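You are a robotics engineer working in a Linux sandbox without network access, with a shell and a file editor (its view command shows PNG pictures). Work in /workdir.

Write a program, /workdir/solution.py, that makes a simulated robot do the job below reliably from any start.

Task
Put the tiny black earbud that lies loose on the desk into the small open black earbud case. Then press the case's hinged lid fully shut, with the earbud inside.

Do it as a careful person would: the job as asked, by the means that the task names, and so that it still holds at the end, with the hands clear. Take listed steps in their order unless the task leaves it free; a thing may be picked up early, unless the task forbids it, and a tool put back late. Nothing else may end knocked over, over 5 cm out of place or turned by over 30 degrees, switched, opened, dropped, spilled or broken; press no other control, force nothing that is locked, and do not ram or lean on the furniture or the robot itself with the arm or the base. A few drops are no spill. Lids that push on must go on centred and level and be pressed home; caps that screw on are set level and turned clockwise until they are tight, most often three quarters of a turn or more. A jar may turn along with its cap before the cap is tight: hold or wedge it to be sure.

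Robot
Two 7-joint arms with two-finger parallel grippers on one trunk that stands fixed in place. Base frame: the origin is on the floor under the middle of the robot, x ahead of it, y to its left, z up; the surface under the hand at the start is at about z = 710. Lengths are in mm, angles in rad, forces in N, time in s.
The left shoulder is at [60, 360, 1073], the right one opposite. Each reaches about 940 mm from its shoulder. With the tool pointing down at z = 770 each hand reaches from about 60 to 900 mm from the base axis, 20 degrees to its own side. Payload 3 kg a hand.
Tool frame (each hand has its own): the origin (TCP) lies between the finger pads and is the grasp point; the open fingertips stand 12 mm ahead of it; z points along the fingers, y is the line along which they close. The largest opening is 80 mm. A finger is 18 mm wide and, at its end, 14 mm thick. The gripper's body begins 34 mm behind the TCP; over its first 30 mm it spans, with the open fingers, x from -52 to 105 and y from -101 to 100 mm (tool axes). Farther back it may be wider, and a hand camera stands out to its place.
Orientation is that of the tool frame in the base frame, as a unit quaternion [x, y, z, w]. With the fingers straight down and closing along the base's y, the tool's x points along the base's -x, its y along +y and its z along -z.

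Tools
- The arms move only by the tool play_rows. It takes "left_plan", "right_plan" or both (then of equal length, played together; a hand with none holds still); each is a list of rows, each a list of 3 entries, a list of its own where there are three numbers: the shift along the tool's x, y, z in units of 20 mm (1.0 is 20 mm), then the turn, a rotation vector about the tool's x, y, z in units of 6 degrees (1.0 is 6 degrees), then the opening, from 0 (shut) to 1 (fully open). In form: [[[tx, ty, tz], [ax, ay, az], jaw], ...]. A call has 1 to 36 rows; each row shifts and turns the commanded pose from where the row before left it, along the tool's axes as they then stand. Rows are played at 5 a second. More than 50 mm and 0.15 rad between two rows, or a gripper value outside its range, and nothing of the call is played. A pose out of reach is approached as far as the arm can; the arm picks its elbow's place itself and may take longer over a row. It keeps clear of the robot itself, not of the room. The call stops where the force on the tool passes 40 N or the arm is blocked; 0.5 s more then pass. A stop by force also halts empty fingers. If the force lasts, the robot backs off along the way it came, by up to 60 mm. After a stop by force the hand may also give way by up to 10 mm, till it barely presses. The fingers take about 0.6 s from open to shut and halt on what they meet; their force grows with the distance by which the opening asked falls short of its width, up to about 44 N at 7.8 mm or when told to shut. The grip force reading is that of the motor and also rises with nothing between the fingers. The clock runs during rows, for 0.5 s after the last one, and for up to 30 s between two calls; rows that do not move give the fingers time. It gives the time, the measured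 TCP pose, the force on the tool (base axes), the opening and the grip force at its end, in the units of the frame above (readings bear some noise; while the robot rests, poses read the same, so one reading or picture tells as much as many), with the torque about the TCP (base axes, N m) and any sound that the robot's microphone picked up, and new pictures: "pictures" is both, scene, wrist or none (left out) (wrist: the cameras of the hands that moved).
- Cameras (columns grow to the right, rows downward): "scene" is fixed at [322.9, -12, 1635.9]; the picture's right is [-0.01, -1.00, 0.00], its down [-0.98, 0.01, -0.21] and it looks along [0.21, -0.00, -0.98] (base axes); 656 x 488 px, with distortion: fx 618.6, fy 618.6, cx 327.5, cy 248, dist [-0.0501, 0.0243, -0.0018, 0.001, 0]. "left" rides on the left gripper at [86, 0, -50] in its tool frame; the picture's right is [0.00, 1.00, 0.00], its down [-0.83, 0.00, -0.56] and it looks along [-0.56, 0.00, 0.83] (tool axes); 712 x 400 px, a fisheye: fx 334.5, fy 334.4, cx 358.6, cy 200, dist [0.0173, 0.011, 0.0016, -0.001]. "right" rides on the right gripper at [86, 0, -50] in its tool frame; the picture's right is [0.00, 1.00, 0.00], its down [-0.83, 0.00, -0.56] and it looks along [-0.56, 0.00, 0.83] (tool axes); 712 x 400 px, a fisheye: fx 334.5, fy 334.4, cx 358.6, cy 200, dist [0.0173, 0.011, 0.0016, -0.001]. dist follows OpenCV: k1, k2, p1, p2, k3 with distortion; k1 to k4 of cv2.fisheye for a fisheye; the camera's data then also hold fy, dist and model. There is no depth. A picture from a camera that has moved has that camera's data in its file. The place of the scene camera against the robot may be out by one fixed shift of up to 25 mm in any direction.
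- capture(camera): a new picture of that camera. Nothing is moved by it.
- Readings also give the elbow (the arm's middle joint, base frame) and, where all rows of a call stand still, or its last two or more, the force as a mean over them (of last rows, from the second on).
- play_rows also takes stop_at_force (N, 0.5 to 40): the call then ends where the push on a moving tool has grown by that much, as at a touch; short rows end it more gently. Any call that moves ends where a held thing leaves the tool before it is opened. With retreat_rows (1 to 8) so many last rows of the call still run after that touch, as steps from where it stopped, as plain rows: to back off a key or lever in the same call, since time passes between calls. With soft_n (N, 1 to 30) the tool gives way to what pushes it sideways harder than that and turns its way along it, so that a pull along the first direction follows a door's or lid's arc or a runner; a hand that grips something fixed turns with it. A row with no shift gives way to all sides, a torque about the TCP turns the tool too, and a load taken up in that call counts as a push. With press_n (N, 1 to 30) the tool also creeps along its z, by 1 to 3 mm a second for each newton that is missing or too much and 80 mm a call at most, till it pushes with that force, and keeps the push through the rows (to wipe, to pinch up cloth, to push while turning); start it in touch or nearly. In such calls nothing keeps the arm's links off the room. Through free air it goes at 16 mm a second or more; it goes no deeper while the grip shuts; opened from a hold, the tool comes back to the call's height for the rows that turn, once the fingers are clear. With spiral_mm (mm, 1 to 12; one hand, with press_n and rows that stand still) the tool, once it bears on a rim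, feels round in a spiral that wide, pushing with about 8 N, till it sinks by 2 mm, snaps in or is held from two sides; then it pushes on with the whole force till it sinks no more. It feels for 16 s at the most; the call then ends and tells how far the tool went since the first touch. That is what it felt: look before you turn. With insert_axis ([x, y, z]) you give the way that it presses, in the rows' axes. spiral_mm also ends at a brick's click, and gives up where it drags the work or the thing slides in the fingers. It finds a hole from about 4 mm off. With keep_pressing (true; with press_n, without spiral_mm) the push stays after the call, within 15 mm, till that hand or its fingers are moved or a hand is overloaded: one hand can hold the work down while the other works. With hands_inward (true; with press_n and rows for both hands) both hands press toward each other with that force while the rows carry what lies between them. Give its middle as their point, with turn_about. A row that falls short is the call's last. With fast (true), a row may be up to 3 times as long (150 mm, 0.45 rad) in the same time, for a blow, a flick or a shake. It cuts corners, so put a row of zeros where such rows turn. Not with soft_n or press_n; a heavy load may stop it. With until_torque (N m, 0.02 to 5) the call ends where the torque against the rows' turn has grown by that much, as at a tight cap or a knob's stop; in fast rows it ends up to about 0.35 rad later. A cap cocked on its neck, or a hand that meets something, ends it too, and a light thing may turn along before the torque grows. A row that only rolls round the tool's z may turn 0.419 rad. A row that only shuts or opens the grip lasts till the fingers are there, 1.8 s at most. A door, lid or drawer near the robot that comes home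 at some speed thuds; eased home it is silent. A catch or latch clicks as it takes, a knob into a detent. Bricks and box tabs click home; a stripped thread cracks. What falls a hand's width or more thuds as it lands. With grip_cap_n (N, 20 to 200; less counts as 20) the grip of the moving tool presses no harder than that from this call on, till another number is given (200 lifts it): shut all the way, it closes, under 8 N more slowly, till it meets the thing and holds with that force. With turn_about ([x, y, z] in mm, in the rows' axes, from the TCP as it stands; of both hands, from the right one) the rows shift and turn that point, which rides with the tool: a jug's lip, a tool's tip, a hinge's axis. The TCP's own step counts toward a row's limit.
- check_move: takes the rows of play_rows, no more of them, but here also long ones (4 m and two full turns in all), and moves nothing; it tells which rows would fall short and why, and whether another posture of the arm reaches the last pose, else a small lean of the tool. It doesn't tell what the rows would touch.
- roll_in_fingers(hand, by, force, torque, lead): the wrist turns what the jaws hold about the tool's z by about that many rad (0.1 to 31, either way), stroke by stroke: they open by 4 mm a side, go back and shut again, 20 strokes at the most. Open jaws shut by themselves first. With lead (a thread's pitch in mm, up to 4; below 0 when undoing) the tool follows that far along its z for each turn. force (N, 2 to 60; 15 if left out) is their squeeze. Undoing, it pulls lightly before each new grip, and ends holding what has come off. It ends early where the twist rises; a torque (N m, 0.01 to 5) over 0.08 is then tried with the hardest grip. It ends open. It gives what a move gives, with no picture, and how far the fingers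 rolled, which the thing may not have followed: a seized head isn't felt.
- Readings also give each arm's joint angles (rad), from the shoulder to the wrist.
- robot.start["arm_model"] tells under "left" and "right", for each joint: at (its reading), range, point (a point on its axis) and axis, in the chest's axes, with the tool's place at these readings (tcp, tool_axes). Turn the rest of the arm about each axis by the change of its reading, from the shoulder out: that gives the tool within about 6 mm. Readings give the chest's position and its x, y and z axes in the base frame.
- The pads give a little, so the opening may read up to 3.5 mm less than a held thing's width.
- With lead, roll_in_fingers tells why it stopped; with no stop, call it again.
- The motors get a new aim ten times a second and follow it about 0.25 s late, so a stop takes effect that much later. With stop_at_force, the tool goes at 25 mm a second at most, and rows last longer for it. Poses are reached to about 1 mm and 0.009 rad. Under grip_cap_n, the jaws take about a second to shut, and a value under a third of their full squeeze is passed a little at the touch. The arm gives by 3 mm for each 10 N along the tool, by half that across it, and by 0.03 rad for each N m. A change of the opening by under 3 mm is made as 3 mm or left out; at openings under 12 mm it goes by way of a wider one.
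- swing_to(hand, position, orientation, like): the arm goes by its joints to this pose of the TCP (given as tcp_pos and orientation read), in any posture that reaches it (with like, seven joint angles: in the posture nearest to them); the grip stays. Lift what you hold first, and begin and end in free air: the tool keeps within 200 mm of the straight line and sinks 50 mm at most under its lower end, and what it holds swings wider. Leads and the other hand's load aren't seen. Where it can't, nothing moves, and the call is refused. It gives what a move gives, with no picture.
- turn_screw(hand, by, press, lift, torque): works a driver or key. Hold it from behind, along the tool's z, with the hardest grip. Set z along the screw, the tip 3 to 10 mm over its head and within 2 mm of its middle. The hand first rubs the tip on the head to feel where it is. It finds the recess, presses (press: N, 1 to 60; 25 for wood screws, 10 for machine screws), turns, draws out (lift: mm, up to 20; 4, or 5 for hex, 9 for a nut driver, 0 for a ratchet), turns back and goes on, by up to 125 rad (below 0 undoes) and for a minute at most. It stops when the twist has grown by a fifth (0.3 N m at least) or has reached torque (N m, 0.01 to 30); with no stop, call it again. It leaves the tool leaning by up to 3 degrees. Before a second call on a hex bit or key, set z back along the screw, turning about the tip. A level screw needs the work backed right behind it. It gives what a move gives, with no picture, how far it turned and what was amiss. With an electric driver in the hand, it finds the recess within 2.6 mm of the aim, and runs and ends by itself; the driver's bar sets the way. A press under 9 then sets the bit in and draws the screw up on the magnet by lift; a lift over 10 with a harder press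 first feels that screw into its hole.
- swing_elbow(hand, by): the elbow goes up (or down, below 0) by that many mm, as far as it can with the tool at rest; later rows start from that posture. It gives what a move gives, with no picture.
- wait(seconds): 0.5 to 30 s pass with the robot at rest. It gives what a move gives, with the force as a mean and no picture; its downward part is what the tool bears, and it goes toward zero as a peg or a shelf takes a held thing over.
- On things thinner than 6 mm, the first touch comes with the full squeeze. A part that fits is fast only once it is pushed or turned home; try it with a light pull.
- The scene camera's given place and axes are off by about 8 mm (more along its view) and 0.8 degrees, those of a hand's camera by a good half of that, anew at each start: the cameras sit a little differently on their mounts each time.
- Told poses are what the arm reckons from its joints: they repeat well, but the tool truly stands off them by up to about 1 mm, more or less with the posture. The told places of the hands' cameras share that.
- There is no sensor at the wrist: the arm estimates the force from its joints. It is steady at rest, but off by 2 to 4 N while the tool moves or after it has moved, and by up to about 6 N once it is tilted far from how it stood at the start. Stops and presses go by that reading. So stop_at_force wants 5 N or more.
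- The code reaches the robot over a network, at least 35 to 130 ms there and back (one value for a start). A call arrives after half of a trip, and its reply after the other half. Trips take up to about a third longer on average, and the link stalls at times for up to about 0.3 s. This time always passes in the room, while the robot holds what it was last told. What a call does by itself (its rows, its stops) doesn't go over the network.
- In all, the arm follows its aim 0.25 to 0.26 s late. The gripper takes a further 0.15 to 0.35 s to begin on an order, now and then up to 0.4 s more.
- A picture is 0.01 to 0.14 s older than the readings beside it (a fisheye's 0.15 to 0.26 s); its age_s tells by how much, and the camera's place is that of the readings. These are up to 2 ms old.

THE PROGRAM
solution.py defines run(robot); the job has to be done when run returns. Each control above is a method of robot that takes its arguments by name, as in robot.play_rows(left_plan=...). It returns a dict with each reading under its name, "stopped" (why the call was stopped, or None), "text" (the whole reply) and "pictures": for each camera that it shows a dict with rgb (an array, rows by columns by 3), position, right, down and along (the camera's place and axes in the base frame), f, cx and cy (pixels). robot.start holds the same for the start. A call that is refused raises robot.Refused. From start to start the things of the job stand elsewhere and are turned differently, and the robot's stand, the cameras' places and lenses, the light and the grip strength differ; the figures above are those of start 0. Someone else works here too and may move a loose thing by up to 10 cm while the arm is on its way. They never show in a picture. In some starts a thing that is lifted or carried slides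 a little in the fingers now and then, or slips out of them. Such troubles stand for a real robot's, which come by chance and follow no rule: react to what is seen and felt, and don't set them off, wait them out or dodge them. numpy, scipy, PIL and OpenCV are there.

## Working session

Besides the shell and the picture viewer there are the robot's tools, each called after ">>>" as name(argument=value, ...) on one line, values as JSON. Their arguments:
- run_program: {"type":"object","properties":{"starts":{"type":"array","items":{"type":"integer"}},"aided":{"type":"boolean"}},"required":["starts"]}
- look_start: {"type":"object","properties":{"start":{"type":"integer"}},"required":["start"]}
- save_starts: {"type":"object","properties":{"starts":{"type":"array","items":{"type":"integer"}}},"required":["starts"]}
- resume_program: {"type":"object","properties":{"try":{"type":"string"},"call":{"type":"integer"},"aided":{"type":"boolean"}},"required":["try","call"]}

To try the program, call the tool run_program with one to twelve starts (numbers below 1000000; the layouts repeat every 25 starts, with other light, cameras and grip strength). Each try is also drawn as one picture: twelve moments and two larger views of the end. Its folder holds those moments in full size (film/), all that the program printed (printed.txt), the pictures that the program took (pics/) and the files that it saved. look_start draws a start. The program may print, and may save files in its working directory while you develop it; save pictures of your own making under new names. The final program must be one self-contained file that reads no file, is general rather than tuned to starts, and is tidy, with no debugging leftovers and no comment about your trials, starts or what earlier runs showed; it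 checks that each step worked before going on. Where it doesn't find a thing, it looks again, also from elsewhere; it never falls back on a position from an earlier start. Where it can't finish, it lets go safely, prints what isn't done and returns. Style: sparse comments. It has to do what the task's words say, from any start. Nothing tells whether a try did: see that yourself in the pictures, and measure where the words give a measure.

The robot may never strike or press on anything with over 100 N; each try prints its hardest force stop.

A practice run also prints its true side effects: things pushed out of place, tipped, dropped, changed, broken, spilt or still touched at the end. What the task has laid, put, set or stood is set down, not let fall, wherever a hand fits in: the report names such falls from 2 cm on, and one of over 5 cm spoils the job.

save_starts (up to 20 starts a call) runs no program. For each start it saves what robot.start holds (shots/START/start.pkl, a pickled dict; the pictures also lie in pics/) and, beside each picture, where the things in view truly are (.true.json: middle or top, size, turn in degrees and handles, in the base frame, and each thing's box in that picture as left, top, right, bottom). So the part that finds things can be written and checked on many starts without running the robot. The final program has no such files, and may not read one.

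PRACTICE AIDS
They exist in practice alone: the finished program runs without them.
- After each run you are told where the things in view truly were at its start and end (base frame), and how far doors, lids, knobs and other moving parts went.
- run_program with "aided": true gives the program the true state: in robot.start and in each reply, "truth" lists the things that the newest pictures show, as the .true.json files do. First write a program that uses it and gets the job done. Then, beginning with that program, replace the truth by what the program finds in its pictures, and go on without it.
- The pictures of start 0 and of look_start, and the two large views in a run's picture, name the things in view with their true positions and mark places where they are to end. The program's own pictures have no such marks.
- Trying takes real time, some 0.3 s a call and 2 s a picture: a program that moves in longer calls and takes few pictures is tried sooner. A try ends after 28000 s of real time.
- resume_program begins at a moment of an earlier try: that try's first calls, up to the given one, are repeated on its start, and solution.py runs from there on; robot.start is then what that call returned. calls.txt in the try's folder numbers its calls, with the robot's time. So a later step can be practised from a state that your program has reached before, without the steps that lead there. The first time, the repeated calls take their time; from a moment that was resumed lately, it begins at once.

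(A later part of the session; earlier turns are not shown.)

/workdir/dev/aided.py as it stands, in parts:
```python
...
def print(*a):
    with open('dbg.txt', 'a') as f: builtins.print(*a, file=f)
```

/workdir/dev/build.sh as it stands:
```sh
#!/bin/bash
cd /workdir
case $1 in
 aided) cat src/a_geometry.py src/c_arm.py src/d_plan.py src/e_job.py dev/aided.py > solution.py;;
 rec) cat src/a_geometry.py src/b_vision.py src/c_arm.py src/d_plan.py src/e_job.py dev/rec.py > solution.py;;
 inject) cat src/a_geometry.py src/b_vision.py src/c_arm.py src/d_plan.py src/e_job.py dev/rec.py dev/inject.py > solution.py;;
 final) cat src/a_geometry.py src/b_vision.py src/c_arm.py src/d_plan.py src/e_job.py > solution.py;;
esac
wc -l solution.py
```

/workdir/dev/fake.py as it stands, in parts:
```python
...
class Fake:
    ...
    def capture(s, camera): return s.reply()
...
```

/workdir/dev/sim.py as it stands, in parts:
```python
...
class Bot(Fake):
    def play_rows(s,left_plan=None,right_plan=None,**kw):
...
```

>>> resume_program(try="038_start301", call=62, aided=true)

```text
start 301: the program ran to its end; ended at 154 s after 2 calls; force stops 0; side effects: earbud case was pushed out of place; picture: runs/039_start301/film.png
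truly, at the start (base frame, mm): earbud middle [608.0, -72.0, 716.0], turned 69.0 degrees; earbud case middle [518.0, 112.0, 720.0], turned 79.0 degrees; earbud case lid middle [491.0, 117.0, 747.0], turned to 100.0 degrees (shut 0.0, open 100.0); microphone forearm middle [656.0, 240.0, 884.0], turned to -0.0 degrees (shut -40.0, open 60.0); microphone arm middle [585.0, 246.0, 813.0], turned to 0.0 degrees (shut -50.0, open 15.0); headset middle [650.0, 385.0, 801.0], turned -90.0 degrees; microphone mute button middle [571.0, 140.0, 893.0], slid to -0.0 (shut 0.0, open 2.0); microphone middle [564.0, 124.0, 860.0], turned to -0.0 degrees (shut -10.0, open 45.0); brown phone middle [807.0, -159.0, 828.0], turned 1.0 degrees; left ctrl key middle [556.0, -296.0, 729.0], slid to -0.0 (shut 0.0, open 3.0); caps key middle [594.0, -301.0, 731.0], slid to -0.0 (shut 0.0, open 3.0); left shift key middle [575.0, -305.0, 730.0], slid to -0.0 (shut 0.0, open 3.0); tab key middle [613.0, -298.0, 732.0], slid to -0.0 (shut 0.0, open 3.0); tick key middle [632.0, -294.0, 733.0], slid to -0.0 (shut 0.0, open 3.0); steel tumbler middle [761.0, 6.0, 796.0], turned -90.0 degrees; esc key middle [651.0, -294.0, 734.0], slid to -0.0 (shut 0.0, open 3.0)
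truly, at the end (base frame, mm): earbud middle [489.0, 7.0, 723.0], turned 167.0 degrees; earbud case middle [494.0, 17.0, 720.0], turned 70.0 degrees; earbud case lid middle [479.0, 22.0, 749.0], turned to 65.2 degrees (shut 0.0, open 100.0); microphone middle [564.0, 124.0, 860.0], turned to -0.0 degrees (shut -10.0, open 45.0); microphone mute button middle [571.0, 140.0, 893.0], slid to -0.0 (shut 0.0, open 2.0); steel tumbler middle [761.0, 6.0, 796.0], turned -90.0 degrees; microphone arm middle [585.0, 246.0, 813.0], turned to 0.0 degrees (shut -50.0, open 15.0); left ctrl key middle [556.0, -296.0, 729.0], slid to -0.0 (shut 0.0, open 3.0); left shift key middle [575.0, -305.0, 730.0], slid to -0.0 (shut 0.0, open 3.0); caps key middle [594.0, -301.0, 731.0], slid to -0.0 (shut 0.0, open 3.0); tab key middle [613.0, -298.0, 732.0], slid to -0.0 (shut 0.0, open 3.0); sys key middle [556.0, -320.0, 729.0], slid to -0.0 (shut 0.0, open 3.0); tick key middle [632.0, -294.0, 733.0], slid to -0.0 (shut 0.0, open 3.0); microphone forearm middle [656.0, 240.0, 884.0], turned to -0.0 degrees (shut -40.0, open 60.0); esc key middle [651.0, -294.0, 734.0], slid to -0.0 (shut 0.0, open 3.0); a key middle [594.0, -327.0, 731.0], slid to -0.0 (shut 0.0, open 3.0)
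truly, parts that move: earbud case lid turns from 0 (shut) to 100 (open) degrees: 100 at the start, 65.2 to 100 on the way, 65.2 at the end; microphone forearm turns from -40 (shut) to 60 (open) degrees: -0 at the start, -0 to -0 on the way, -0 at the end; microphone arm turns from -50 (shut) to 15 (open) degrees: 0 at the start, 0 to 0 on the way, 0 at the end; microphone mute button slides from 0 (shut) to 2 (open) mm: -0 at the start, -0 to -0 on the way, -0 at the end; microphone turns from -10 (shut) to 45 (open) degrees: -0 at the start, -0 to -0 on the way, -0 at the end; left ctrl key slides from 0 (shut) to 3 (open) mm: -0 at the start, -0 to -0 on the way, -0 at the end; caps key slides from 0 (shut) to 3 (open) mm: -0 at the start, -0 to -0 on the way, -0 at the end; left shift key slides from 0 (shut) to 3 (open) mm: -0 at the start, -0 to -0 on the way, -0 at the end
left {'name': 'earbud', 'centre': [489.0, 7.0, 723.0], 'size': [18.0, 15.0, 12.0], 'yaw': 167.0, 'tilt': 90, 'foot_top_z': [714.0, 732.0]}
left {'name': 'earbud case', 'centre': [494.0, 17.0, 720.0], 'size': [66.0, 36.0, 20.0], 'yaw': 70.0, 'tilt': 0, 'foot_top_z': [710.0, 730.0]}
left {'name': 'earbud case lid', 'centre': [479.0, 22.0, 749.0], 'handles': [[486.0, 20.0, 765.0]], 'moves': 'turns', 'axis': [-0.34, -0.94, 0.0], 'pivot': [477.0, 23.0, 730.0], 'now': 65.2, 'shut_open': [0.0, 100.0]}
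scene {'name': 'earbud', 'centre': [489.0, 7.0, 723.0], 'size': [18.0, 15.0, 12.0], 'yaw': 167.0, 'tilt': 90, 'foot_top_z': [714.0, 732.0]}
scene {'name': 'earbud case', 'centre': [494.0, 17.0, 720.0], 'size': [66.0, 36.0, 20.0], 'yaw': 70.0, 'tilt': 0, 'foot_top_z': [710.0, 730.0]}
scene {'name': 'earbud case lid', 'centre': [479.0, 22.0, 749.0], 'handles': [[486.0, 20.0, 765.0]], 'moves': 'turns', 'axis': [-0.34, -0.94, 0.0], 'pivot': [477.0, 23.0, 730.0], 'now': 65.2, 'shut_open': [0.0, 100.0]}
```

```bash
cd /workdir; cat > solution.py <<'E'
import numpy as np
from scipy.spatial.transform import Rotation
def run(robot):
    def show(tag,r):
        T={t['name']:t for cam in ('left','scene') for t in robot.capture(camera=cam)['truth']}
        print(tag,r['left_tcp_pos'],r['left_width'],r['left_ft_force'],[(T[k]['centre'],T[k]['yaw'],T[k]['tilt'],T[k]['foot_top_z']) for k in ('earbud','earbud case') if k in T])
    r=robot.start; A=Rotation.from_quat(r['left_orientation']).as_matrix(); print(np.degrees(np.arctan2(-A[0,1],A[1,1])),np.degrees(np.arctan2(A[2,0],-A[2,2])))
    show('held',r); w=r['left_width']
    r=robot.play_rows(left_plan=[[[0,0,0],[0,0,0],(w+5)/80]]*5); show('open',r)
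    r=robot.play_rows(left_plan=[[[0,0,-.3],[0,0,0],(w+5)/80]]*2); show('up',r)
E
```

```text
(no output)
```

>>> resume_program(try="038_start301", call=42, aided=true)

```text
start 301: the program ran to its end; ended at 120 s after 8 calls; force stops 0; side effects: earbud case was pushed out of place; picture: runs/040_start301/film.png
truly, at the start (base frame, mm): earbud middle [608.0, -72.0, 716.0], turned 69.0 degrees; earbud case middle [518.0, 112.0, 720.0], turned 79.0 degrees; earbud case lid middle [491.0, 117.0, 747.0], turned to 100.0 degrees (shut 0.0, open 100.0); microphone forearm middle [656.0, 240.0, 884.0], turned to -0.0 degrees (shut -40.0, open 60.0); microphone arm middle [585.0, 246.0, 813.0], turned to 0.0 degrees (shut -50.0, open 15.0); headset middle [650.0, 385.0, 801.0], turned -90.0 degrees; microphone mute button middle [571.0, 140.0, 893.0], slid to -0.0 (shut 0.0, open 2.0); microphone middle [564.0, 124.0, 860.0], turned to -0.0 degrees (shut -10.0, open 45.0); brown phone middle [807.0, -159.0, 828.0], turned 1.0 degrees; left ctrl key middle [556.0, -296.0, 729.0], slid to -0.0 (shut 0.0, open 3.0); caps key middle [594.0, -301.0, 731.0], slid to -0.0 (shut 0.0, open 3.0); left shift key middle [575.0, -305.0, 730.0], slid to -0.0 (shut 0.0, open 3.0); tab key middle [613.0, -298.0, 732.0], slid to -0.0 (shut 0.0, open 3.0); tick key middle [632.0, -294.0, 733.0], slid to -0.0 (shut 0.0, open 3.0); steel tumbler middle [761.0, 6.0, 796.0], turned -90.0 degrees; esc key middle [651.0, -294.0, 734.0], slid to -0.0 (shut 0.0, open 3.0)
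truly, at the end (base frame, mm): earbud middle [489.0, 9.0, 723.0], turned 163.0 degrees; earbud case middle [494.0, 17.0, 720.0], turned 70.0 degrees; earbud case lid middle [468.0, 26.0, 747.0], turned to 100.0 degrees (shut 0.0, open 100.0); microphone middle [564.0, 124.0, 860.0], turned to -0.0 degrees (shut -10.0, open 45.0); microphone mute button middle [571.0, 140.0, 893.0], slid to -0.0 (shut 0.0, open 2.0); microphone arm middle [585.0, 246.0, 813.0], turned to 0.0 degrees (shut -50.0, open 15.0); steel tumbler middle [761.0, 6.0, 796.0], turned -90.0 degrees; left ctrl key middle [556.0, -296.0, 729.0], slid to -0.0 (shut 0.0, open 3.0); microphone forearm middle [656.0, 240.0, 884.0], turned to -0.0 degrees (shut -40.0, open 60.0); left shift key middle [575.0, -305.0, 730.0], slid to -0.0 (shut 0.0, open 3.0); caps key middle [594.0, -301.0, 731.0], slid to -0.0 (shut 0.0, open 3.0); tab key middle [613.0, -298.0, 732.0], slid to -0.0 (shut 0.0, open 3.0); tick key middle [632.0, -294.0, 733.0], slid to -0.0 (shut 0.0, open 3.0); sys key middle [556.0, -320.0, 729.0], slid to -0.0 (shut 0.0, open 3.0); esc key middle [651.0, -294.0, 734.0], slid to -0.0 (shut 0.0, open 3.0); one key middle [632.0, -313.0, 733.0], slid to -0.0 (shut 0.0, open 3.0)
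truly, parts that move: earbud case lid turns from 0 (shut) to 100 (open) degrees: 100 at the start, 100 to 100 on the way, 100 at the end; microphone forearm turns from -40 (shut) to 60 (open) degrees: -0 at the start, -0 to -0 on the way, -0 at the end; microphone arm turns from -50 (shut) to 15 (open) degrees: 0 at the start, 0 to 0 on the way, 0 at the end; microphone mute button slides from 0 (shut) to 2 (open) mm: -0 at the start, -0 to -0 on the way, -0 at the end; microphone turns from -10 (shut) to 45 (open) degrees: -0 at the start, -0 to -0 on the way, -0 at the end; left ctrl key slides from 0 (shut) to 3 (open) mm: -0 at the start, -0 to -0 on the way, -0 at the end; caps key slides from 0 (shut) to 3 (open) mm: -0 at the start, -0 to -0 on the way, -0 at the end; left shift key slides from 0 (shut) to 3 (open) mm: -0 at the start, -0 to -0 on the way, -0 at the end
170.27794860025244 24.213958149005038
held [495.7, 3.9, 747.6] 14.4 [2.4, -0.4, 0.9] [([497.0, 4.0, 737.0], -10.0, 1, [731.0, 743.0]), ([494.0, 17.0, 720.0], 70.0, 0, [710.0, 730.0])]
open [495.7, 4.0, 747.7] 19.5 [2.3, -0.4, 0.9] [([489.0, 9.0, 723.0], 163.0, 90, [714.0, 732.0]), ([494.0, 17.0, 720.0], 70.0, 0, [710.0, 730.0])]
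up [491.3, 5.6, 758.3] 19.5 [0.3, -0.2, -0.6] [([489.0, 9.0, 723.0], 163.0, 90, [714.0, 732.0]), ([494.0, 17.0, 720.0], 70.0, 0, [710.0, 730.0])]
```

```bash
cd /workdir; cat dev/x_drop.py; sed -n 140,313p src/b_vision.py
```

```text
def run(robot):
    np.set_printoptions(suppress=True, precision=1)
    out = open('dbg.txt', 'w')
    job = Job(robot); job.find_desk(); job.calibrate(); arm = job.arm
    def truth():
        for cam in ('right', 'scene'):
            for t in robot.capture(camera=cam)['truth']:
                if t['name'] == 'earbud': return np.array([*t['centre'], t['yaw']], float), t
    spot = np.array([580., -5])
    job.pick(job.offers(Planner.picks)[:1])
    Y = 90 + arm.pose[3] - wrap(arm.pose[3])
    def over(b, yaw, z, o, p=0): return np.array([*(b[:2] + heading(yaw) * 8 * np.sin(np.radians(p))), DESK + 1.5 + tip_drop(p) + z, yaw, p, o])
    arm.move(over(spot, arm.pose[3], 25, 14))
    for trial, (extra, p0, p1) in enumerate([(5, 0, 0), (5, -10, -18), (15, -10, -18), (5, 10, 18), (5, 0, 25), (5, 0, -25), (15, 0, 25), (15, 0, -25)] * 5):
        if trial:
            yaw = Y + wrap(b[3] - Y, 180)
            if abs(yaw - Y) > 35:
                yaw = Y + wrap(b[3] - Y, 90); print('    wide', file=out)
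            arm.move(over(b, yaw, 30, 46, p0), over(b, yaw, 0, 46, p0)); arm.squeeze()
            arm.move(raised(arm.pose, 25))
            if np.linalg.norm(b[:2] - spot) > 60 or arm.read('width') < 9: break
        w = arm.read('width')
        arm.move(over(spot, Y, 25, w, p1), over(spot, Y, 17, w, p1), hold=1)
        b0, t0 = truth()
        arm.release(w + extra)
        arm.move(over(spot, Y, 30, 46))
        b, t = truth()
        print(trial, extra, p0, p1, 'w', w, 'from', b0 - [*spot, 710, 0], t0['tilt'], 'to', b - [*spot, 710, 0], t['tilt'], t['foot_top_z'], file=out, flush=True)
        for k in range(4):
            if t['tilt'] < 20 or t['tilt'] > 160: break
            way = heading(Y + 90 * (k % 2) + (180 if np.dot(heading(Y + 90 * (k % 2)), b[:2] - spot) > 0 else 0))
            h = 12.5 if b[2] > 718 else 10
            arm.move(over(b[:2] - 27 * way, Y, 30, 12), over(b[:2] - 27 * way, Y, h, 0), hold=2)
            arm.move(over(b[:2] + 3 * way, Y, h, 0), step=4)
            arm.move(over(b[:2], Y, 30, 46)); b, t = truth(); print('    brushed', way, b - [*spot, 710, 0], t['tilt'], file=out, flush=True)
        return self.clear[rows, columns]

    def shade(self, points, masked=True):
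        """The logarithm of the brightness at the points, NaN where the picture doesn't show them."""
        pixels = self.project(points)
        shades = ndimage.map_coordinates(self.shades, np.moveaxis(pixels, -1, 0)[::-1], order=1, cval=np.nan)
        return np.where(self.shows(pixels), shades, np.nan) if masked else shades

    def scale(self, points):
        """Pixels per mm."""
        return self.focus[0] / np.linalg.norm(points - self.eye(), axis=-1).mean()

    def edges(self, points, normals, reach):
        """The steepest rise in brightness along each normal: its pixel, its direction and whether it is distinct."""
        pixels = self.project(points)
        across = unit(self.project(points + 0.1 * normals) - pixels + 1e-9)
        ways = np.arange(-reach - 1, reach + 1.1, 0.25)
        lines = pixels[:, None] + ways[:, None] * across[:, None]
        grey = ndimage.map_coordinates(self.grey, np.moveaxis(lines, -1, 0)[::-1], order=1) + 6
        rise = (grey[:, 8:] - grey[:, :-8]) / np.sqrt(grey[:, 8:] + grey[:, :-8])
        best, rows = rise.argmax(1), np.arange(len(points))
        distinct = (best > 0) & (best < rise.shape[1] - 1) & (grey[rows, best + 8] > 1.15 * grey[rows, best])
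        return lines[rows, best + 4], across, distinct


# ---------------------------------------------------------------- fitting shapes to pictures

NO_SHIFT = np.zeros((1, 3))


def contrast(view, points, normals, margin, masked=True):
    """For each outline point, from -1 to 1: whether it is dark on its inner side; NaN where it isn't seen."""
    outer, inner = (view.shade(points + side * margin * normals, masked) for side in (1, -1))
    return np.tanh((outer - inner) / 0.4)


def polls(views, outline, place, shifts, margin):
    """For each view: the contrast along an outline at each shift from the place, and each point's share in its area."""
    for view in views:
        points, normals = outline(view, place)
        points = points(place)
        yield (contrast(view, points + shifts[:, None], normals, max(margin, 1.5 / view.scale(points))),
               ((points - points.mean(0)) * normals).sum(1))


def match(*trial, needed=0.5):
    """How well an outline fits the pictures: 1 at best, less where not the needed part of it is seen."""
    total, seen = np.sum([np.mean([np.nan_to_num(votes), np.isfinite(votes)], -1) for votes, _ in polls(*trial)], 0)
    return total / np.maximum(seen + 0.05, needed)


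def evidence(*trial):
    """How much dark an outline explains, so that a whole thing wins over a part of it."""
    return sum(np.nansum((votes - 0.35) * shares, 1) for votes, shares in polls(*trial))


def sweep(views, outline, places, reach, step, measure=match):
    """The best fit on a grid round each of the places, the best first."""
    ways = np.arange(-reach, reach + 0.1, step)
    shifts = combine(ways, ways, [0])
    scores = np.array([measure(views, outline, place, shifts, step) for place in places])
    fits = np.array(places)
    fits[:, :3] += shifts[scores.argmax(1)]
    return fits[np.argsort(-scores.max(1))]


def refine(views, things, reaches, free_mount=False):
    """Draw outlines onto the edges near them. Each thing is (outline, place, play); returns the places.

    The views share one mount, which may be fitted along with them, whole or in part.
    """
    mount = views[0].mount
    values = np.concatenate([mount, *(place for _, place, _ in things)])
    play = np.concatenate([View.MOUNT_PLAY * free_mount, *(play for *_, play in things)])
    free, prior = play > 0, np.r_[np.zeros(6), values[6:]]
    cuts = np.cumsum([6, *(len(place) for _, place, _ in things)])[:-1]

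    def residuals(guess, targets):
        values[free] = guess
        error, *places = np.split(values, cuts)
        return np.concatenate([(guess - prior[free]) / play[free] / 2, *(
            ((view.project(points(places[number])[used], error) - pixels) * across).sum(1)
            for view, number, points, used, pixels, across in targets)])

    for reach in reaches:
        targets = []
        for view in views:
            for number, ((outline, _, _), place) in enumerate(zip(things, np.split(values, cuts)[1:])):
                points, normals = outline(view, place)
                pixels, across, used = view.edges(points(place), normals, max(reach * view.scale(points(place)), 2))
                used &= view.shows(pixels) | (outline is pad_outline)
                targets.append((view, number, points, used, pixels[used], across[used]))
        values[free] = optimize.least_squares(residuals, values[free], args=(targets,), x_scale=play[free],
                                              loss="cauchy", f_scale=max(reach / 2, 0.5), max_nfev=8).x
        mount[:] = values[:6]
    return np.split(values, cuts)[1:]


def calibrate(views, room):
    """Fit the camera's mount to the finger pads and the mat; returns the score and the mat's corner."""
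    shifts = combine(*[np.arange(-13.2, 13.3, 1.2)] * 3)
    score = -((shifts / View.MOUNT_PLAY[:3]) ** 2).sum(1) / 2
    views[0].mount[:] = 0
    for view in views:
        points, normals = pad_outline(view)
        score += np.nansum(contrast(view, points() - (shifts @ view.tool.T)[:, None], normals, 0.8, masked=False), 1)
    views[0].mount[:3] = shifts[score.argmax()]
    corner = sweep([view.mask(room) for view in views], desk_outline, [room.corner], 30, 2)[0]
    play = [5, 5, 0, 0.02]
    corner, = refine(views, [(desk_outline, corner, play)], (14, 8, 4), free_mount=np.arange(6) > 2)
    corner = refine(views, [(pad_outline, [], []), (mat_outline, corner, play)], (4, 2.5, 1.5, 1), free_mount=True)[1]
    return match(views, desk_outline, corner, NO_SHIFT, 2)[0], corner


def spots(views, room, radius, margin, height):
    """Where something dark of about that size lies on the desk, the likeliest first."""
    ring = circle(1, 0, 16)
    grid = to_world(combine(range(0, 345, 3), range(-150, 390, 3), [height]), room.corner).reshape(115, -1, 3)
    votes = np.concatenate([np.fmin(*np.split(contrast(view, grid[:, :, None] + radius * ring, ring, margin), 2, -1))
                            for view in views], -1)
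    score = np.nansum(votes, -1) / np.maximum(np.isfinite(votes).sum(-1), 8) * (room.gap(grid) > radius / 2)
    score = ndimage.gaussian_filter(score, radius / 9)
    peaks = (score == ndimage.maximum_filter(score, radius // 2 + 3)) & (score > 0.1)
    return [np.r_[spot[:2], room.level(spot)] for spot in grid[peaks][np.argsort(-score[peaks])[:6]]]


def fit(views, outline, seeds, turns, reach, step, play):
    """The best fit at the seeds, turned in any of these ways, as (score, place)."""
    best = 0, None
    for seed in seeds:
        places = [refine(views, [(outline, place, play)], (2 * step, step, 1, 0.7))[0]
                  for place in sweep(views, outline, [np.r_[seed, way] for way in turns], reach, step, evidence)[:10]]
        place = max(places, key=lambda place: evidence(views, outline, place, NO_SHIFT, 1)[0])
        score = match(views, outline, place, NO_SHIFT, 1, needed=0.75)[0]
        best = (score, place) if score > best[0] else best
        if score > 0.8:
            break
    return best


def find_case(views, room):
    seeds = spots([view.mask(room) for view in views], room, 32, 22, 14)[:3]
    return fit(views, case_outline, seeds, combine(range(0, 360, 15), range(0, 101, 20)), 28, 4, [5, 5, 0, 8, 10])


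def find_bud(views, room, case):
    seeds = spots([view.mask(room, case_parts(case)) for view in views], room, 9, 6, 6)
    return fit(views, bud_outline, seeds, range(0, 360, 30), 4, 1, [3, 3, 0, 20])


def slip(view, outline, place):
    """How well a thing fits at about its place, how much better farther off, and the slight shift that suits it."""
    shifts = combine(*[np.arange(-18, 18.1, 0.75)] * 2, [0])
    scores = match([view], outline, place, shifts, 1)
    best = np.argmax(scores - 0.015 * (shifts ** 2).sum(1))
    return scores[best], scores.max() - scores[best], shifts[best]


def askew(view, pitch):
    """Signs that the held earbud is off its seat: it is light there, and dark a little way to the other side."""
    middle, line = view.tcp + view.tool @ held_bud(pitch)[:, :3].mean(0), view.tool[:, 1]
    probes = middle + np.outer([-3, 3, 10, -10], unit(np.cross(middle - view.eye(), line)))
    seat, beside = np.split(np.median(view.shade(probes[:, None] + np.outer(range(-4, 5), line), masked=False), 1), 2)
    pads = view.tcp + combine([8.75], np.array([-1, 1]) * (view.opening / 2 + 5), range(0, 9, 2)) @ view.tool.T
    return np.max(seat - np.maximum(beside, np.median(view.shade(pads, masked=False))))


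def filled(view, case):
    """How well the earbud's outline fits something lighter in the dark of the open case."""
    shifts = to_world(combine(np.arange(-22, 22.1, 1.2), np.arange(-8.4, 8.5, 1.2), [CASE_FLOOR]), case) - case[:3]
    sight = case[:3] + [0, 0, 8] + np.outer(range(0, 70, 2), unit(view.eye() - case[:3]))
    shifts, view = shifts[(case_gap(sight[:, None] + shifts, case) > 2).all(0)], view.mask(None)
    return max(-match([view], bud_outline, np.r_[case[:3], yaw], shifts, 1.5, needed=1).min(initial=0)
               for yaw in range(0, 360, 20))
```

```bash
cd /workdir; sed -n 80,93p runs/038_start305/calls.txt
```

```text
80 212.2 s capture
81 217.7 s play_rows
82 218.8 s wait
83 218.8 s capture
84 219.9 s play_rows
85 221.2 s play_rows
86 222.9 s play_rows
87 224.1 s play_rows
88 228.7 s play_rows
89 229.8 s wait
90 229.9 s capture
91 240.2 s play_rows
92 241.2 s wait
93 241.3 s capture
```

>>> resume_program(try="038_start305", call=85, aided=true)

```text
start 305: the program ran to its end; ended at 225 s after 8 calls; force stops 0; side effects: earbud case was pushed out of place; picture: runs/041_start305/film.png
truly, at the start (base frame, mm): earbud middle [822.0, 67.0, 716.0], turned -27.0 degrees; earbud case middle [846.0, -5.0, 720.0], turned 106.0 degrees; earbud case lid middle [820.0, -13.0, 747.0], turned to 100.0 degrees (shut 0.0, open 100.0); microphone mute button middle [871.0, 140.0, 893.0], slid to -0.0 (shut 0.0, open 2.0); microphone middle [864.0, 124.0, 860.0], turned to -0.0 degrees (shut -10.0, open 45.0)
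truly, at the end (base frame, mm): earbud case middle [795.0, -34.0, 720.0], turned 79.0 degrees; earbud case lid middle [768.0, -29.0, 747.0], turned to 100.0 degrees (shut 0.0, open 100.0); microphone middle [864.0, 124.0, 860.0], turned to -0.0 degrees (shut -10.0, open 45.0); desk drawer middle [933.0, -30.0, 588.0], slid to 0.0 (shut 0.0, open 210.0); microphone mute button middle [871.0, 140.0, 893.0], slid to -0.0 (shut 0.0, open 2.0); left ctrl key middle [856.0, -296.0, 729.0], slid to -0.0 (shut 0.0, open 3.0); steel tumbler middle [1061.0, 6.0, 796.0], turned -90.0 degrees; left shift key middle [875.0, -306.0, 730.0], slid to -0.0 (shut 0.0, open 3.0); caps key middle [894.0, -301.0, 731.0], slid to -0.0 (shut 0.0, open 3.0); tab key middle [913.0, -298.0, 732.0], slid to -0.0 (shut 0.0, open 3.0); sys key middle [856.0, -320.0, 729.0], slid to -0.0 (shut 0.0, open 3.0); tick key middle [932.0, -294.0, 733.0], slid to -0.0 (shut 0.0, open 3.0); microphone arm middle [885.0, 246.0, 813.0], turned to 0.0 degrees (shut -50.0, open 15.0); esc key middle [951.0, -294.0, 734.0], slid to -0.0 (shut 0.0, open 3.0); a key middle [894.0, -327.0, 731.0], slid to -0.0 (shut 0.0, open 3.0); one key middle [932.0, -313.0, 733.0], slid to -0.0 (shut 0.0, open 3.0)
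truly, parts that move: earbud case lid turns from 0 (shut) to 100 (open) degrees: 100 at the start, 100 to 100 on the way, 100 at the end; microphone mute button slides from 0 (shut) to 2 (open) mm: -0 at the start, -0 to -0 on the way, -0 at the end; microphone turns from -10 (shut) to 45 (open) degrees: -0 at the start, -0 to -0 on the way, -0 at the end; microphone arm turns from -50 (shut) to 15 (open) degrees: 0 at the start, 0 to 0 on the way, 0 at the end; microphone forearm turns from -40 (shut) to 60 (open) degrees: -0 at the start, -0 to -0 on the way, -0 at the end; left ctrl key slides from 0 (shut) to 3 (open) mm: -0 at the start, -0 to -0 on the way, -0 at the end; left shift key slides from 0 (shut) to 3 (open) mm: -0 at the start, -0 to -0 on the way, -0 at the end; caps key slides from 0 (shut) to 3 (open) mm: -0 at the start, -0 to -0 on the way, -0 at the end
-1.417026460177293 -24.486267767466725
held [800.5, -34.8, 748.0] 14.3 [-1.8, -1.1, -0.5] [([801.0, -35.0, 737.0], -2.0, 1, [731.0, 743.0]), ([795.0, -34.0, 720.0], 79.0, 0, [710.0, 730.0])]
open [800.4, -34.9, 748.1] 19.4 [-1.9, -1.1, -0.4] [([797.0, -41.0, 721.0], -69.0, 90, [714.0, 729.0]), ([795.0, -34.0, 720.0], 79.0, 0, [710.0, 730.0])]
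up [795.6, -34.9, 759.0] 19.4 [-1.4, -1.2, -1.5] [([797.0, -41.0, 721.0], -69.0, 90, [714.0, 729.0]), ([795.0, -34.0, 720.0], 79.0, 0, [710.0, 730.0])]
```

```bash
cd /workdir; cat dev/rec.py dev/rep.py; dev/build.sh rec
```

```text
# ---- dev: recording
import pickle, time
LOG = []
def dbg(*a):
    with open('dbg.txt', 'a') as f: print(*a, file=f)
np.set_printoptions(suppress=True, precision=2, linewidth=200)
def spy(name):
    f = globals()[name]
    def g(*a, **k):
        r = f(*a, **k); dbg('    ', name, len(LOG) - 1, r); return r
    globals()[name] = g
for n in ('find_case', 'find_bud', 'slip', 'filled', 'askew', 'calibrate'): spy(n)
class Tap:
    def __init__(s, robot): s.r, s.start, s.Refused, s.n, s.last = robot, robot.start, robot.Refused, 0, None
    def __getattr__(s, name):
        def call(**k):
            s.n += 1; r = s.last = getattr(s.r, name)(**k)
            if r.get('stopped'): dbg('    STOP', s.n, r['stopped'], '|', r['text'][:400].replace('\n', ' / '))
            for l in r['text'].splitlines():
                if l.startswith('heard'): dbg('    ', l)
            return r
        return call
_look, _next, _go, _feel = Job.look, Job.next_step, Job.go, Job.feel
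def look(self):
    v = _look(self); r = self.robot.last; T = {t['name']: t for t in r.get('truth') or []}
    LOG.append(dict(tag=self.step, cam=self.arm.side, pic=r['pictures'][self.arm.side], read={k: v for k, v in self.arm.reply.items() if k not in ('pictures', 'arm_model', 'truth')},
                    known={k: T.get(k) for k in ('earbud', 'earbud case', 'earbud case lid')}, corner=self.room and self.room.corner, laden=self.grip is not None, mount=self.arm.mount.copy(),
                    case=None if self.case is None else self.case.copy(), bud=None if self.bud is None else self.bud.copy()))
    if 'earbud case' in T and 'earbud case lid' in T: dbg('     truth', T['earbud case']['centre'], T['earbud case']['yaw'], T['earbud case lid']['now'], T.get('earbud', {}).get('centre'), T.get('earbud', {}).get('yaw'))
    return v
def next_step(self):
    s = _next(self); self.step = s and s.__name__; dbg(self.step, 'call', self.robot.n, 'cpu %.0f' % time.process_time(), self.room and self.room.corner if self.step == 'calibrate' else ''); return s
def go(self, ranked):
    e = _go(self, ranked); dbg('   go', self.arm.side, e and ('%.0f' % e[0], e[1][-1].round(0))); return e
def feel(self, pose):
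    r = _feel(self, pose); dbg('     feel %.1f' % r); return r
Job.look, Job.next_step, Job.go, Job.feel = look, next_step, go, feel
_play = Arm.play; MIC = {}; MOVES = []
def play(self, poses, hold=0, **o):
    p0 = self.pose.copy(); j0 = self.read('joint angles')
    try: return _play(self, poses, hold, **o)
    finally:
        MOVES.append(dict(n=self.robot.n, side=self.side, poses=np.array([p0, *poses]), j0=j0, j1=self.read('joint angles'), f=self.read('ft_force'), step=JOB[0].step, corner=JOB[0].room and JOB[0].room.corner))
        if WATCH and self.robot.start.get('truth') and JOB[0].room and least(JOB[0].room.gap, HAND, between(MOVES[-1]['poses'], 10)).min(initial=99) < 30:
            T = self.robot.r.capture(camera='scene').get('truth') or []
            now = {t['name']: t['now'] for t in T if t['name'].startswith('microphone') and 'now' in t}
            if any(abs(v - MIC.get(k, 0)) > 0.05 for k, v in now.items()): dbg('    MIC move', len(MOVES) - 1, now, MOVES[-1]['f'])
            MIC.update(now)
Arm.play = play; JOB = []; WATCH = True
_init = Job.__init__
def init(self, robot): JOB.append(self); self.step = None; _init(self, robot)
Job.__init__ = init
_run = run
def run(robot):
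    try: _run(Tap(robot))
    finally: pickle.dump(LOG, open('log.pkl', 'wb')); pickle.dump(MOVES, open('moves.pkl', 'wb'))
"""Short report on recorded runs: python dev/rep.py 018"""
import sys,glob,re
for d in sorted(glob.glob(f'/workdir/runs/{sys.argv[1]}_*'),key=lambda d:int(d.split('start')[-1])):
    T=open(d+'/dbg.txt').read().replace('np.float64','').replace('array','').replace('np.float32','').replace('np.int64','')
    steps=[l.split()[0] for l in T.splitlines() if not l.startswith(' ')]
    ab=dict(find_desk='D',calibrate='C',fetch='f',deliver='d',survey='.',close='c',put_back='B',recover='R'); 
    num=lambda n,k=0: [float(x) for x in re.findall(n+r' \d+ \(*([-\d.e]+)',T)]
    f=lambda v:' '.join('%.2f'%x for x in v)
    print(d.split('/')[-1],''.join(ab.get(s,'') for s in steps),'cpu',re.findall(r'cpu (\d+)',T)[-1],'left' if 'go left' in T else '','| cal',f(num('calibrate')),'| case',f(num('find_case')),'| bud',f(num('find_bud')),'| slip',f(num('slip')),'| askew',f(num('askew')),'| filled',f(num('filled')),'| feel',*re.findall(r'feel (\S+)',T))
    for l in open(d+'/printed.txt').read().splitlines():
        if not l.startswith('Done'): print('      ',l[:200])
    for l in T.splitlines():
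        if 'MIC' in l: print('      ',l)
1559 solution.py
```

>>> run_program(starts=[301,305], aided=true)

```text
start 301: the program ran to its end; ended at 264 s after 137 calls; force stops 0; side effects: none; picture: runs/042_start301/film.png
truly, at the start (base frame, mm): earbud middle [608.0, -72.0, 716.0], turned 69.0 degrees; earbud case middle [518.0, 112.0, 720.0], turned 79.0 degrees; earbud case lid middle [491.0, 117.0, 747.0], turned to 100.0 degrees (shut 0.0, open 100.0); microphone forearm middle [656.0, 240.0, 884.0], turned to -0.0 degrees (shut -40.0, open 60.0); microphone arm middle [585.0, 246.0, 813.0], turned to 0.0 degrees (shut -50.0, open 15.0); headset middle [650.0, 385.0, 801.0], turned -90.0 degrees; microphone mute button middle [571.0, 140.0, 893.0], slid to -0.0 (shut 0.0, open 2.0); microphone middle [564.0, 124.0, 860.0], turned to -0.0 degrees (shut -10.0, open 45.0); brown phone middle [807.0, -159.0, 828.0], turned 1.0 degrees; left ctrl key middle [556.0, -296.0, 729.0], slid to -0.0 (shut 0.0, open 3.0); caps key middle [594.0, -301.0, 731.0], slid to -0.0 (shut 0.0, open 3.0); left shift key middle [575.0, -305.0, 730.0], slid to -0.0 (shut 0.0, open 3.0); tab key middle [613.0, -298.0, 732.0], slid to -0.0 (shut 0.0, open 3.0); tick key middle [632.0, -294.0, 733.0], slid to -0.0 (shut 0.0, open 3.0); steel tumbler middle [761.0, 6.0, 796.0], turned -90.0 degrees; esc key middle [651.0, -294.0, 734.0], slid to -0.0 (shut 0.0, open 3.0)
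truly, at the end (base frame, mm): earbud case middle [481.0, 110.0, 720.0], turned 89.0 degrees; earbud case lid middle [481.0, 110.0, 736.0], turned to -0.0 degrees (shut 0.0, open 100.0); aluminium wrist rest middle [493.0, -440.0, 722.0], turned -90.0 degrees; microphone arm middle [585.0, 246.0, 813.0], turned to 0.0 degrees (shut -50.0, open 15.0); microphone forearm middle [656.0, 240.0, 884.0], turned to -0.0 degrees (shut -40.0, open 60.0); space key middle [556.0, -415.0, 729.0], slid to -0.0 (shut 0.0, open 3.0); right alt key middle [556.0, -484.0, 729.0], slid to -0.0 (shut 0.0, open 3.0); fn key middle [556.0, -503.0, 729.0], slid to -0.0 (shut 0.0, open 3.0); microphone mute button middle [571.0, 140.0, 893.0], slid to -0.0 (shut 0.0, open 2.0); n key middle [575.0, -431.0, 730.0], slid to -0.0 (shut 0.0, open 3.0); m key middle [575.0, -450.0, 730.0], slid to -0.0 (shut 0.0, open 3.0); b key middle [575.0, -412.0, 730.0], slid to -0.0 (shut 0.0, open 3.0); right ctrl key middle [556.0, -522.0, 729.0], slid to -0.0 (shut 0.0, open 3.0); comma key middle [575.0, -469.0, 730.0], slid to -0.0 (shut 0.0, open 3.0); v key middle [575.0, -393.0, 730.0], slid to -0.0 (shut 0.0, open 3.0); dot key middle [575.0, -488.0, 730.0], slid to -0.0 (shut 0.0, open 3.0)
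truly, parts that move: earbud case lid turns from 0 (shut) to 100 (open) degrees: 100 at the start, -0 to 100 on the way, -0 at the end; microphone forearm turns from -40 (shut) to 60 (open) degrees: -0 at the start, -0 to -0 on the way, -0 at the end; microphone arm turns from -50 (shut) to 15 (open) degrees: 0 at the start, 0 to 0 on the way, 0 at the end; microphone mute button slides from 0 (shut) to 2 (open) mm: -0 at the start, -0 to -0 on the way, -0 at the end; microphone turns from -10 (shut) to 45 (open) degrees: -0 at the start, -0 to -0 on the way, -0 at the end; left ctrl key slides from 0 (shut) to 3 (open) mm: -0 at the start, -0 to -0 on the way, -0 at the end; caps key slides from 0 (shut) to 3 (open) mm: -0 at the start, -0 to -0 on the way, -0 at the end; left shift key slides from 0 (shut) to 3 (open) mm: -0 at the start, -0 to -0 on the way, -0 at the end
Trying again: the finger did not meet the lid.
Done: the earbud is in the case and the lid is shut.

start 305: the program ran to its end; ended at 144 s after 70 calls; force stops 0; side effects: none; picture: runs/042_start305/film.png
truly, at the start (base frame, mm): earbud middle [822.0, 67.0, 716.0], turned -27.0 degrees; earbud case middle [846.0, -5.0, 720.0], turned 106.0 degrees; earbud case lid middle [820.0, -13.0, 747.0], turned to 100.0 degrees (shut 0.0, open 100.0); microphone mute button middle [871.0, 140.0, 893.0], slid to -0.0 (shut 0.0, open 2.0); microphone middle [864.0, 124.0, 860.0], turned to -0.0 degrees (shut -10.0, open 45.0)
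truly, at the end (base frame, mm): earbud middle [782.0, 92.0, 716.0], turned 0.0 degrees; earbud case middle [938.0, -20.0, 720.0], turned 89.0 degrees; earbud case lid middle [911.0, -20.0, 747.0], turned to 100.0 degrees (shut 0.0, open 100.0)
truly, parts that move: earbud case lid turns from 0 (shut) to 100 (open) degrees: 100 at the start, 100 to 100 on the way, 100 at the end; microphone mute button slides from 0 (shut) to 2 (open) mm: -0 at the start, -0 to -0 on the way, -0 at the end; microphone turns from -10 (shut) to 45 (open) degrees: -0 at the start, -0 to -0 on the way, -0 at the end; microphone arm turns from -50 (shut) to 15 (open) degrees: 0 at the start, 0 to 0 on the way, 0 at the end; microphone forearm turns from -40 (shut) to 60 (open) degrees: -0 at the start, -0 to -0 on the way, -0 at the end; left ctrl key slides from 0 (shut) to 3 (open) mm: -0 at the start, -0 to -0 on the way, -0 at the end; left shift key slides from 0 (shut) to 3 (open) mm: -0 at the start, -0 to -0 on the way, -0 at the end; caps key slides from 0 (shut) to 3 (open) mm: -0 at the start, -0 to -0 on the way, -0 at the end
Trying again: no safe way to grip the earbud.
Trying again: no safe way to grip the earbud.
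Trying again: no safe way to grip the earbud.
Trying again: no safe way to grip the earbud.
Trying again: no safe way to grip the earbud.
Not done: the earbud is not in the case; the lid is not shut; the case is out of its place.
```

```bash
cd /workdir; for s in 301 305; do echo == $s; sed 's/np.float64//g; s/array//g; s/np.float32//g' runs/042_start$s/dbg.txt | cut -c1-170 | head -95; done
```

```text
== 301
find_desk call 0 cpu 0 
     truth [518.0, 112.0, 720.0] 79.0 100.0 [608.0, -72.0, 716.0] 69.0
calibrate call 5 cpu 2 [450. -95. 710.   0.]
   go right ('5', ([ 537.,   15., 1022.,    0.,   20.,   44.]))
     truth [518.0, 112.0, 720.0] 79.0 100.0 [608.0, -72.0, 716.0] 69.0
   go right ('5', ([580., -58., 926.,  90.,   0.,  10.]))
     truth [518.0, 112.0, 720.0] 79.0 100.0 [608.0, -72.0, 716.0] 69.0
     calibrate 2 ((0.9212819), ([443.64, -93.31, 710.  ,   0.  ]))
     find_case 2 ((0.9476507), ([517.1 , 112.37, 710.  ,  79.12,  96.83]))
     find_bud 2 ((0.93103355), ([608.43, -72.29, 710.  ,  71.38]))
fetch call 11 cpu 5 
   go right ('7', ([ 390., -440., 1080.,    0.,    0.,   80.]))
   go left ('7', ([ 530.,   17., 1022.,    0.,   20.,   44.]))
     truth [518.0, 112.0, 720.0] 79.0 100.0 [608.0, -72.0, 716.0] 69.0
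   go left ('24', ([574.,   2., 942.,  90.,  15.,  10.]))
     truth [518.0, 112.0, 720.0] 79.0 100.0 [608.0, -72.0, 716.0] 69.0
     calibrate 4 ((0.9039761), ([442.19, -93.11, 710.  ,   0.01]))
   go left ('60', ([ 433.,   -3.,  752., -111.,   48.,   80.]))
     truth [518.0, 112.0, 720.0] 79.0 100.0 [608.0, -72.0, 716.0] 69.0
     slip 5 ((0.9200367), (0.0), ([0., 0., 0.]))
survey call 25 cpu 29 
   go left ('13', ([ 478.,  -11.,  815., -111.,   27.,   60.]))
     truth [493.0, 17.0, 720.0] 70.0 100.0 [608.0, -72.0, 716.0] 69.0
     find_case 6 ((0.8393113), ([494.1 ,  17.3 , 710.  ,  70.78, 101.06]))
fetch call 28 cpu 30 
   go left ('8', ([ 608.,  -72.,  726., -108.,   24.,   46.]))
     truth [493.0, 17.0, 720.0] 70.0 100.0 [608.0, -72.0, 716.0] 69.0
     slip 7 ((0.92096895), (0.0015752316), ([0., 0., 0.]))
     truth [493.0, 17.0, 720.0] 70.0 100.0 [609.0, -72.0, 746.0] 72.0
     askew 8 -0.4170611
deliver call 37 cpu 33 
   go left ('45', ([ 495.,    7.,  747., -189.,   24.,   14.]))
     truth [493.0, 17.0, 720.0] 70.0 100.0 [491.0, 7.0, 748.0] -10.0
     slip 9 ((0.84772706), (0.0), ([-0.75, -0.75,  0.  ]))
survey call 44 cpu 34 
   go left ('8', ([ 472.,   20.,  817., -189.,   22.,   60.]))
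     truth [493.0, 17.0, 720.0] 70.0 100.0 [489.0, 4.0, 720.0] -14.0
     find_case 10 ((0.8436617), ([493.25,  16.81, 710.  ,  70.18,  94.55]))
     find_bud 10 ((0.33787206), ([594.65, -99.04, 710.  , 183.92]))
     filled 10 0.8002626
close call 47 cpu 37 
   go left ('13', ([ 460.,   35.,  788., -110.,   12.,   80.]))
     truth [493.0, 17.0, 720.0] 70.0 100.0 [489.0, 4.0, 720.0] -14.0
     slip 11 ((0.82782185), (0.0), ([-0.75,  0.75,  0.  ]))
     feel -0.7
survey call 59 cpu 38 
   go left ('17', ([ 482.,  -11.,  815., -110.,   27.,   60.]))
     truth [492.0, 17.0, 720.0] 70.0 58.0 [488.0, 5.0, 720.0] -14.0
     find_case 12 ((0.9468352), ([492.54,  17.07, 710.  ,  70.31,  58.55]))
close call 62 cpu 39 
   go left ('11', ([ 459.,   35.,  787., -110.,   12.,   80.]))
     truth [492.0, 17.0, 720.0] 70.0 58.0 [488.0, 5.0, 720.0] -14.0
     slip 13 ((0.9202891), (0.0015239716), ([ 0.  , -0.75,  0.  ]))
recover call 74 cpu 41 
survey call 76 cpu 41 
   go left ('13', ([ 482.,  -13.,  815., -110.,   27.,   60.]))
     truth [486.0, 19.0, 720.0] 71.0 45.3 [482.0, 7.0, 720.0] -14.0
     find_case 14 ((0.9439694), ([486.56,  19.16, 710.  ,  70.88,  47.37]))
close call 79 cpu 44 
   go left ('10', ([ 447.,   42.,  778., -119.,    0.,   80.]))
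     truth [486.0, 19.0, 720.0] 71.0 45.3 [482.0, 7.0, 720.0] -14.0
     slip 15 ((0.90957916), (0.0058252215), ([0., 0., 0.]))
     heard: click
survey call 85 cpu 46 
   go left ('13', ([ 472.,   -8.,  815., -119.,   27.,   60.]))
     truth [487.0, 19.0, 720.0] 70.0 -0.0 [483.0, 7.0, 720.0] -14.0
     find_case 16 ((0.9293732), ([488.64,  19.05, 710.  , 250.23,  -5.76]))
put_back call 88 cpu 47 
   go left ('45', ([458., 102., 764.,  23., -36.,  80.]))
     truth [487.0, 19.0, 720.0] 70.0 -0.0 [483.0, 7.0, 720.0] -14.0
     slip 17 ((0.5708172), (0.0019002557), ([-0.75,  0.  ,  0.  ]))
survey call 98 cpu 104 
   go left ('28', ([449.,  99., 814.,  23.,  -8.,  60.]))
     truth [481.0, 110.0, 720.0] 89.0 -0.0 [481.0, 98.0, 720.0] 5.0
     find_case 18 ((0.88129264), ([481.18, 110.27, 710.  , 269.32,  -7.11]))
None call 101 cpu 105 
   go left ('6', ([ 390.,  440., 1080.,    0.,    0.,   80.]))
== 305
find_desk call 0 cpu 1 
     truth [846.0, -5.0, 720.0] 106.0 100.0 [822.0, 67.0, 716.0] -27.0
calibrate call 5 cpu 2 [740. -95. 710.   0.]
   go right ('26', ([722.,  15., 992.,   0.,   0.,  44.]))
     truth [846.0, -5.0, 720.0] 106.0 100.0 [822.0, 67.0, 716.0] -27.0
   go right ('35', ([ 832., -106.,  894.,   75.,  -15.,   10.]))
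     truth [846.0, -5.0, 720.0] 106.0 100.0 [822.0, 67.0, 716.0] -27.0
     calibrate 2 ((0.9051091), ([743.17, -92.52, 710.  ,   0.01]))
     find_case 2 ((0.9254197), ([846.19,  -4.44, 710.  , 106.59,  98.23]))
     find_bud 2 ((0.93658864), ([822.66,  67.38, 710.  , 335.46]))
fetch call 11 cpu 5 
   go right ('8', ([ 390., -440., 1080.,    0.,    0.,   80.]))
   go left ('27', ([725.,  17., 992.,   0.,   0.,  44.]))
     truth [846.0, -5.0, 720.0] 106.0 100.0 [822.0, 67.0, 716.0] -27.0
   go left ('73', ([761., -27., 906.,  30., -10.,  10.]))
     truth [846.0, -5.0, 720.0] 106.0 100.0 [822.0, 67.0, 716.0] -27.0
     calibrate 4 ((0.82923996), ([741.61, -91.59, 710.  ,  -0.01]))
   go left ('225', ([809.,  44., 726., -30., -36.,  80.]))
     truth [938.0, -20.0, 720.0] 89.0 100.0 [822.0, 67.0, 716.0] -27.0
     slip 5 ((0.9318501), (0.0041638017), ([ 0.  , -0.75,  0.  ]))
     truth [938.0, -20.0, 720.0] 89.0 100.0 [786.0, 56.0, 741.0] -30.0
     askew 6 -0.19749403
deliver call 27 cpu 30 
   go left ('42', ([783.,  92., 727.,  -0., -36.,  14.]))
survey call 31 cpu 31 
   go left ('64', ([783., -21., 830.,  15., -13.,  60.]))
     truth [938.0, -20.0, 720.0] 89.0 100.0 [782.0, 92.0, 716.0] 0.0
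     find_case 7 ((0.91558796), ([938.85, -19.4 , 710.  ,  89.15, 102.35]))
     find_bud 7 ((0.9194387), ([781.22,  93.37, 710.  ,   2.15]))
fetch call 34 cpu 33 
recover call 34 cpu 35 
survey call 36 cpu 35 
   go left None
   go left ('167', ([799., -32., 900.,   5., -13.,  60.]))
     truth [938.0, -20.0, 720.0] 89.0 100.0 [782.0, 92.0, 716.0] 0.0
     find_case 8 ((0.89419144), ([937.64, -19.06, 710.  ,  89.47, 100.94]))
     find_bud 8 ((0.93205285), ([781.03,  93.32, 710.  , 361.37]))
fetch call 39 cpu 37 
recover call 39 cpu 39 
survey call 41 cpu 39 
   go left None
   go left ('162', ([797.,  -7., 900.,  -5., -13.,  60.]))
     truth [938.0, -20.0, 720.0] 89.0 100.0 [782.0, 92.0, 716.0] 0.0
     find_case 9 ((0.8797027), ([937.9 , -19.47, 710.  ,  89.21, 100.85]))
     find_bud 9 ((0.92945784), ([781.27,  93.19, 710.  , 361.05]))
fetch call 44 cpu 40 
recover call 44 cpu 42 
survey call 46 cpu 42 
   go left None
   go left ('147', ([797., -19., 900.,  -0., -13.,  60.]))
     truth [938.0, -20.0, 720.0] 89.0 100.0 [782.0, 92.0, 716.0] 0.0
     find_case 10 ((0.876101), ([937.48, -18.52, 710.  ,  90.22, 100.55]))
     find_bud 10 ((0.9312451), ([781.45,  93.56, 710.  , 360.77]))
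fetch call 49 cpu 43 
recover call 49 cpu 45 
survey call 51 cpu 45 
   go left None
   go left ('150', ([797., -31., 900.,   5., -13.,  60.]))
     truth [938.0, -20.0, 720.0] 89.0 100.0 [782.0, 92.0, 716.0] 0.0
     find_case 11 ((0.8801851), ([937.8 , -19.02, 710.  ,  89.57, 100.21]))
     find_bud 11 ((0.9320446), ([781.11,  93.26, 710.  , 361.55]))
fetch call 54 cpu 47 
recover call 54 cpu 49 
survey call 56 cpu 49 
   go left None
   go left ('162', ([798.,  -7., 900.,  -5., -13.,  60.]))
     truth [938.0, -20.0, 720.0] 89.0 100.0 [782.0, 92.0, 716.0] 0.0
     find_case 12 ((0.81621766), ([936.22, -17.65, 710.  ,  90.53,  98.56]))
     find_bud 12 ((0.9303583), ([781.34,  93.38, 710.  , 360.55]))
   go left ('8', ([ 390.,  440., 1080.,    0.,    0.,   80.]))
```

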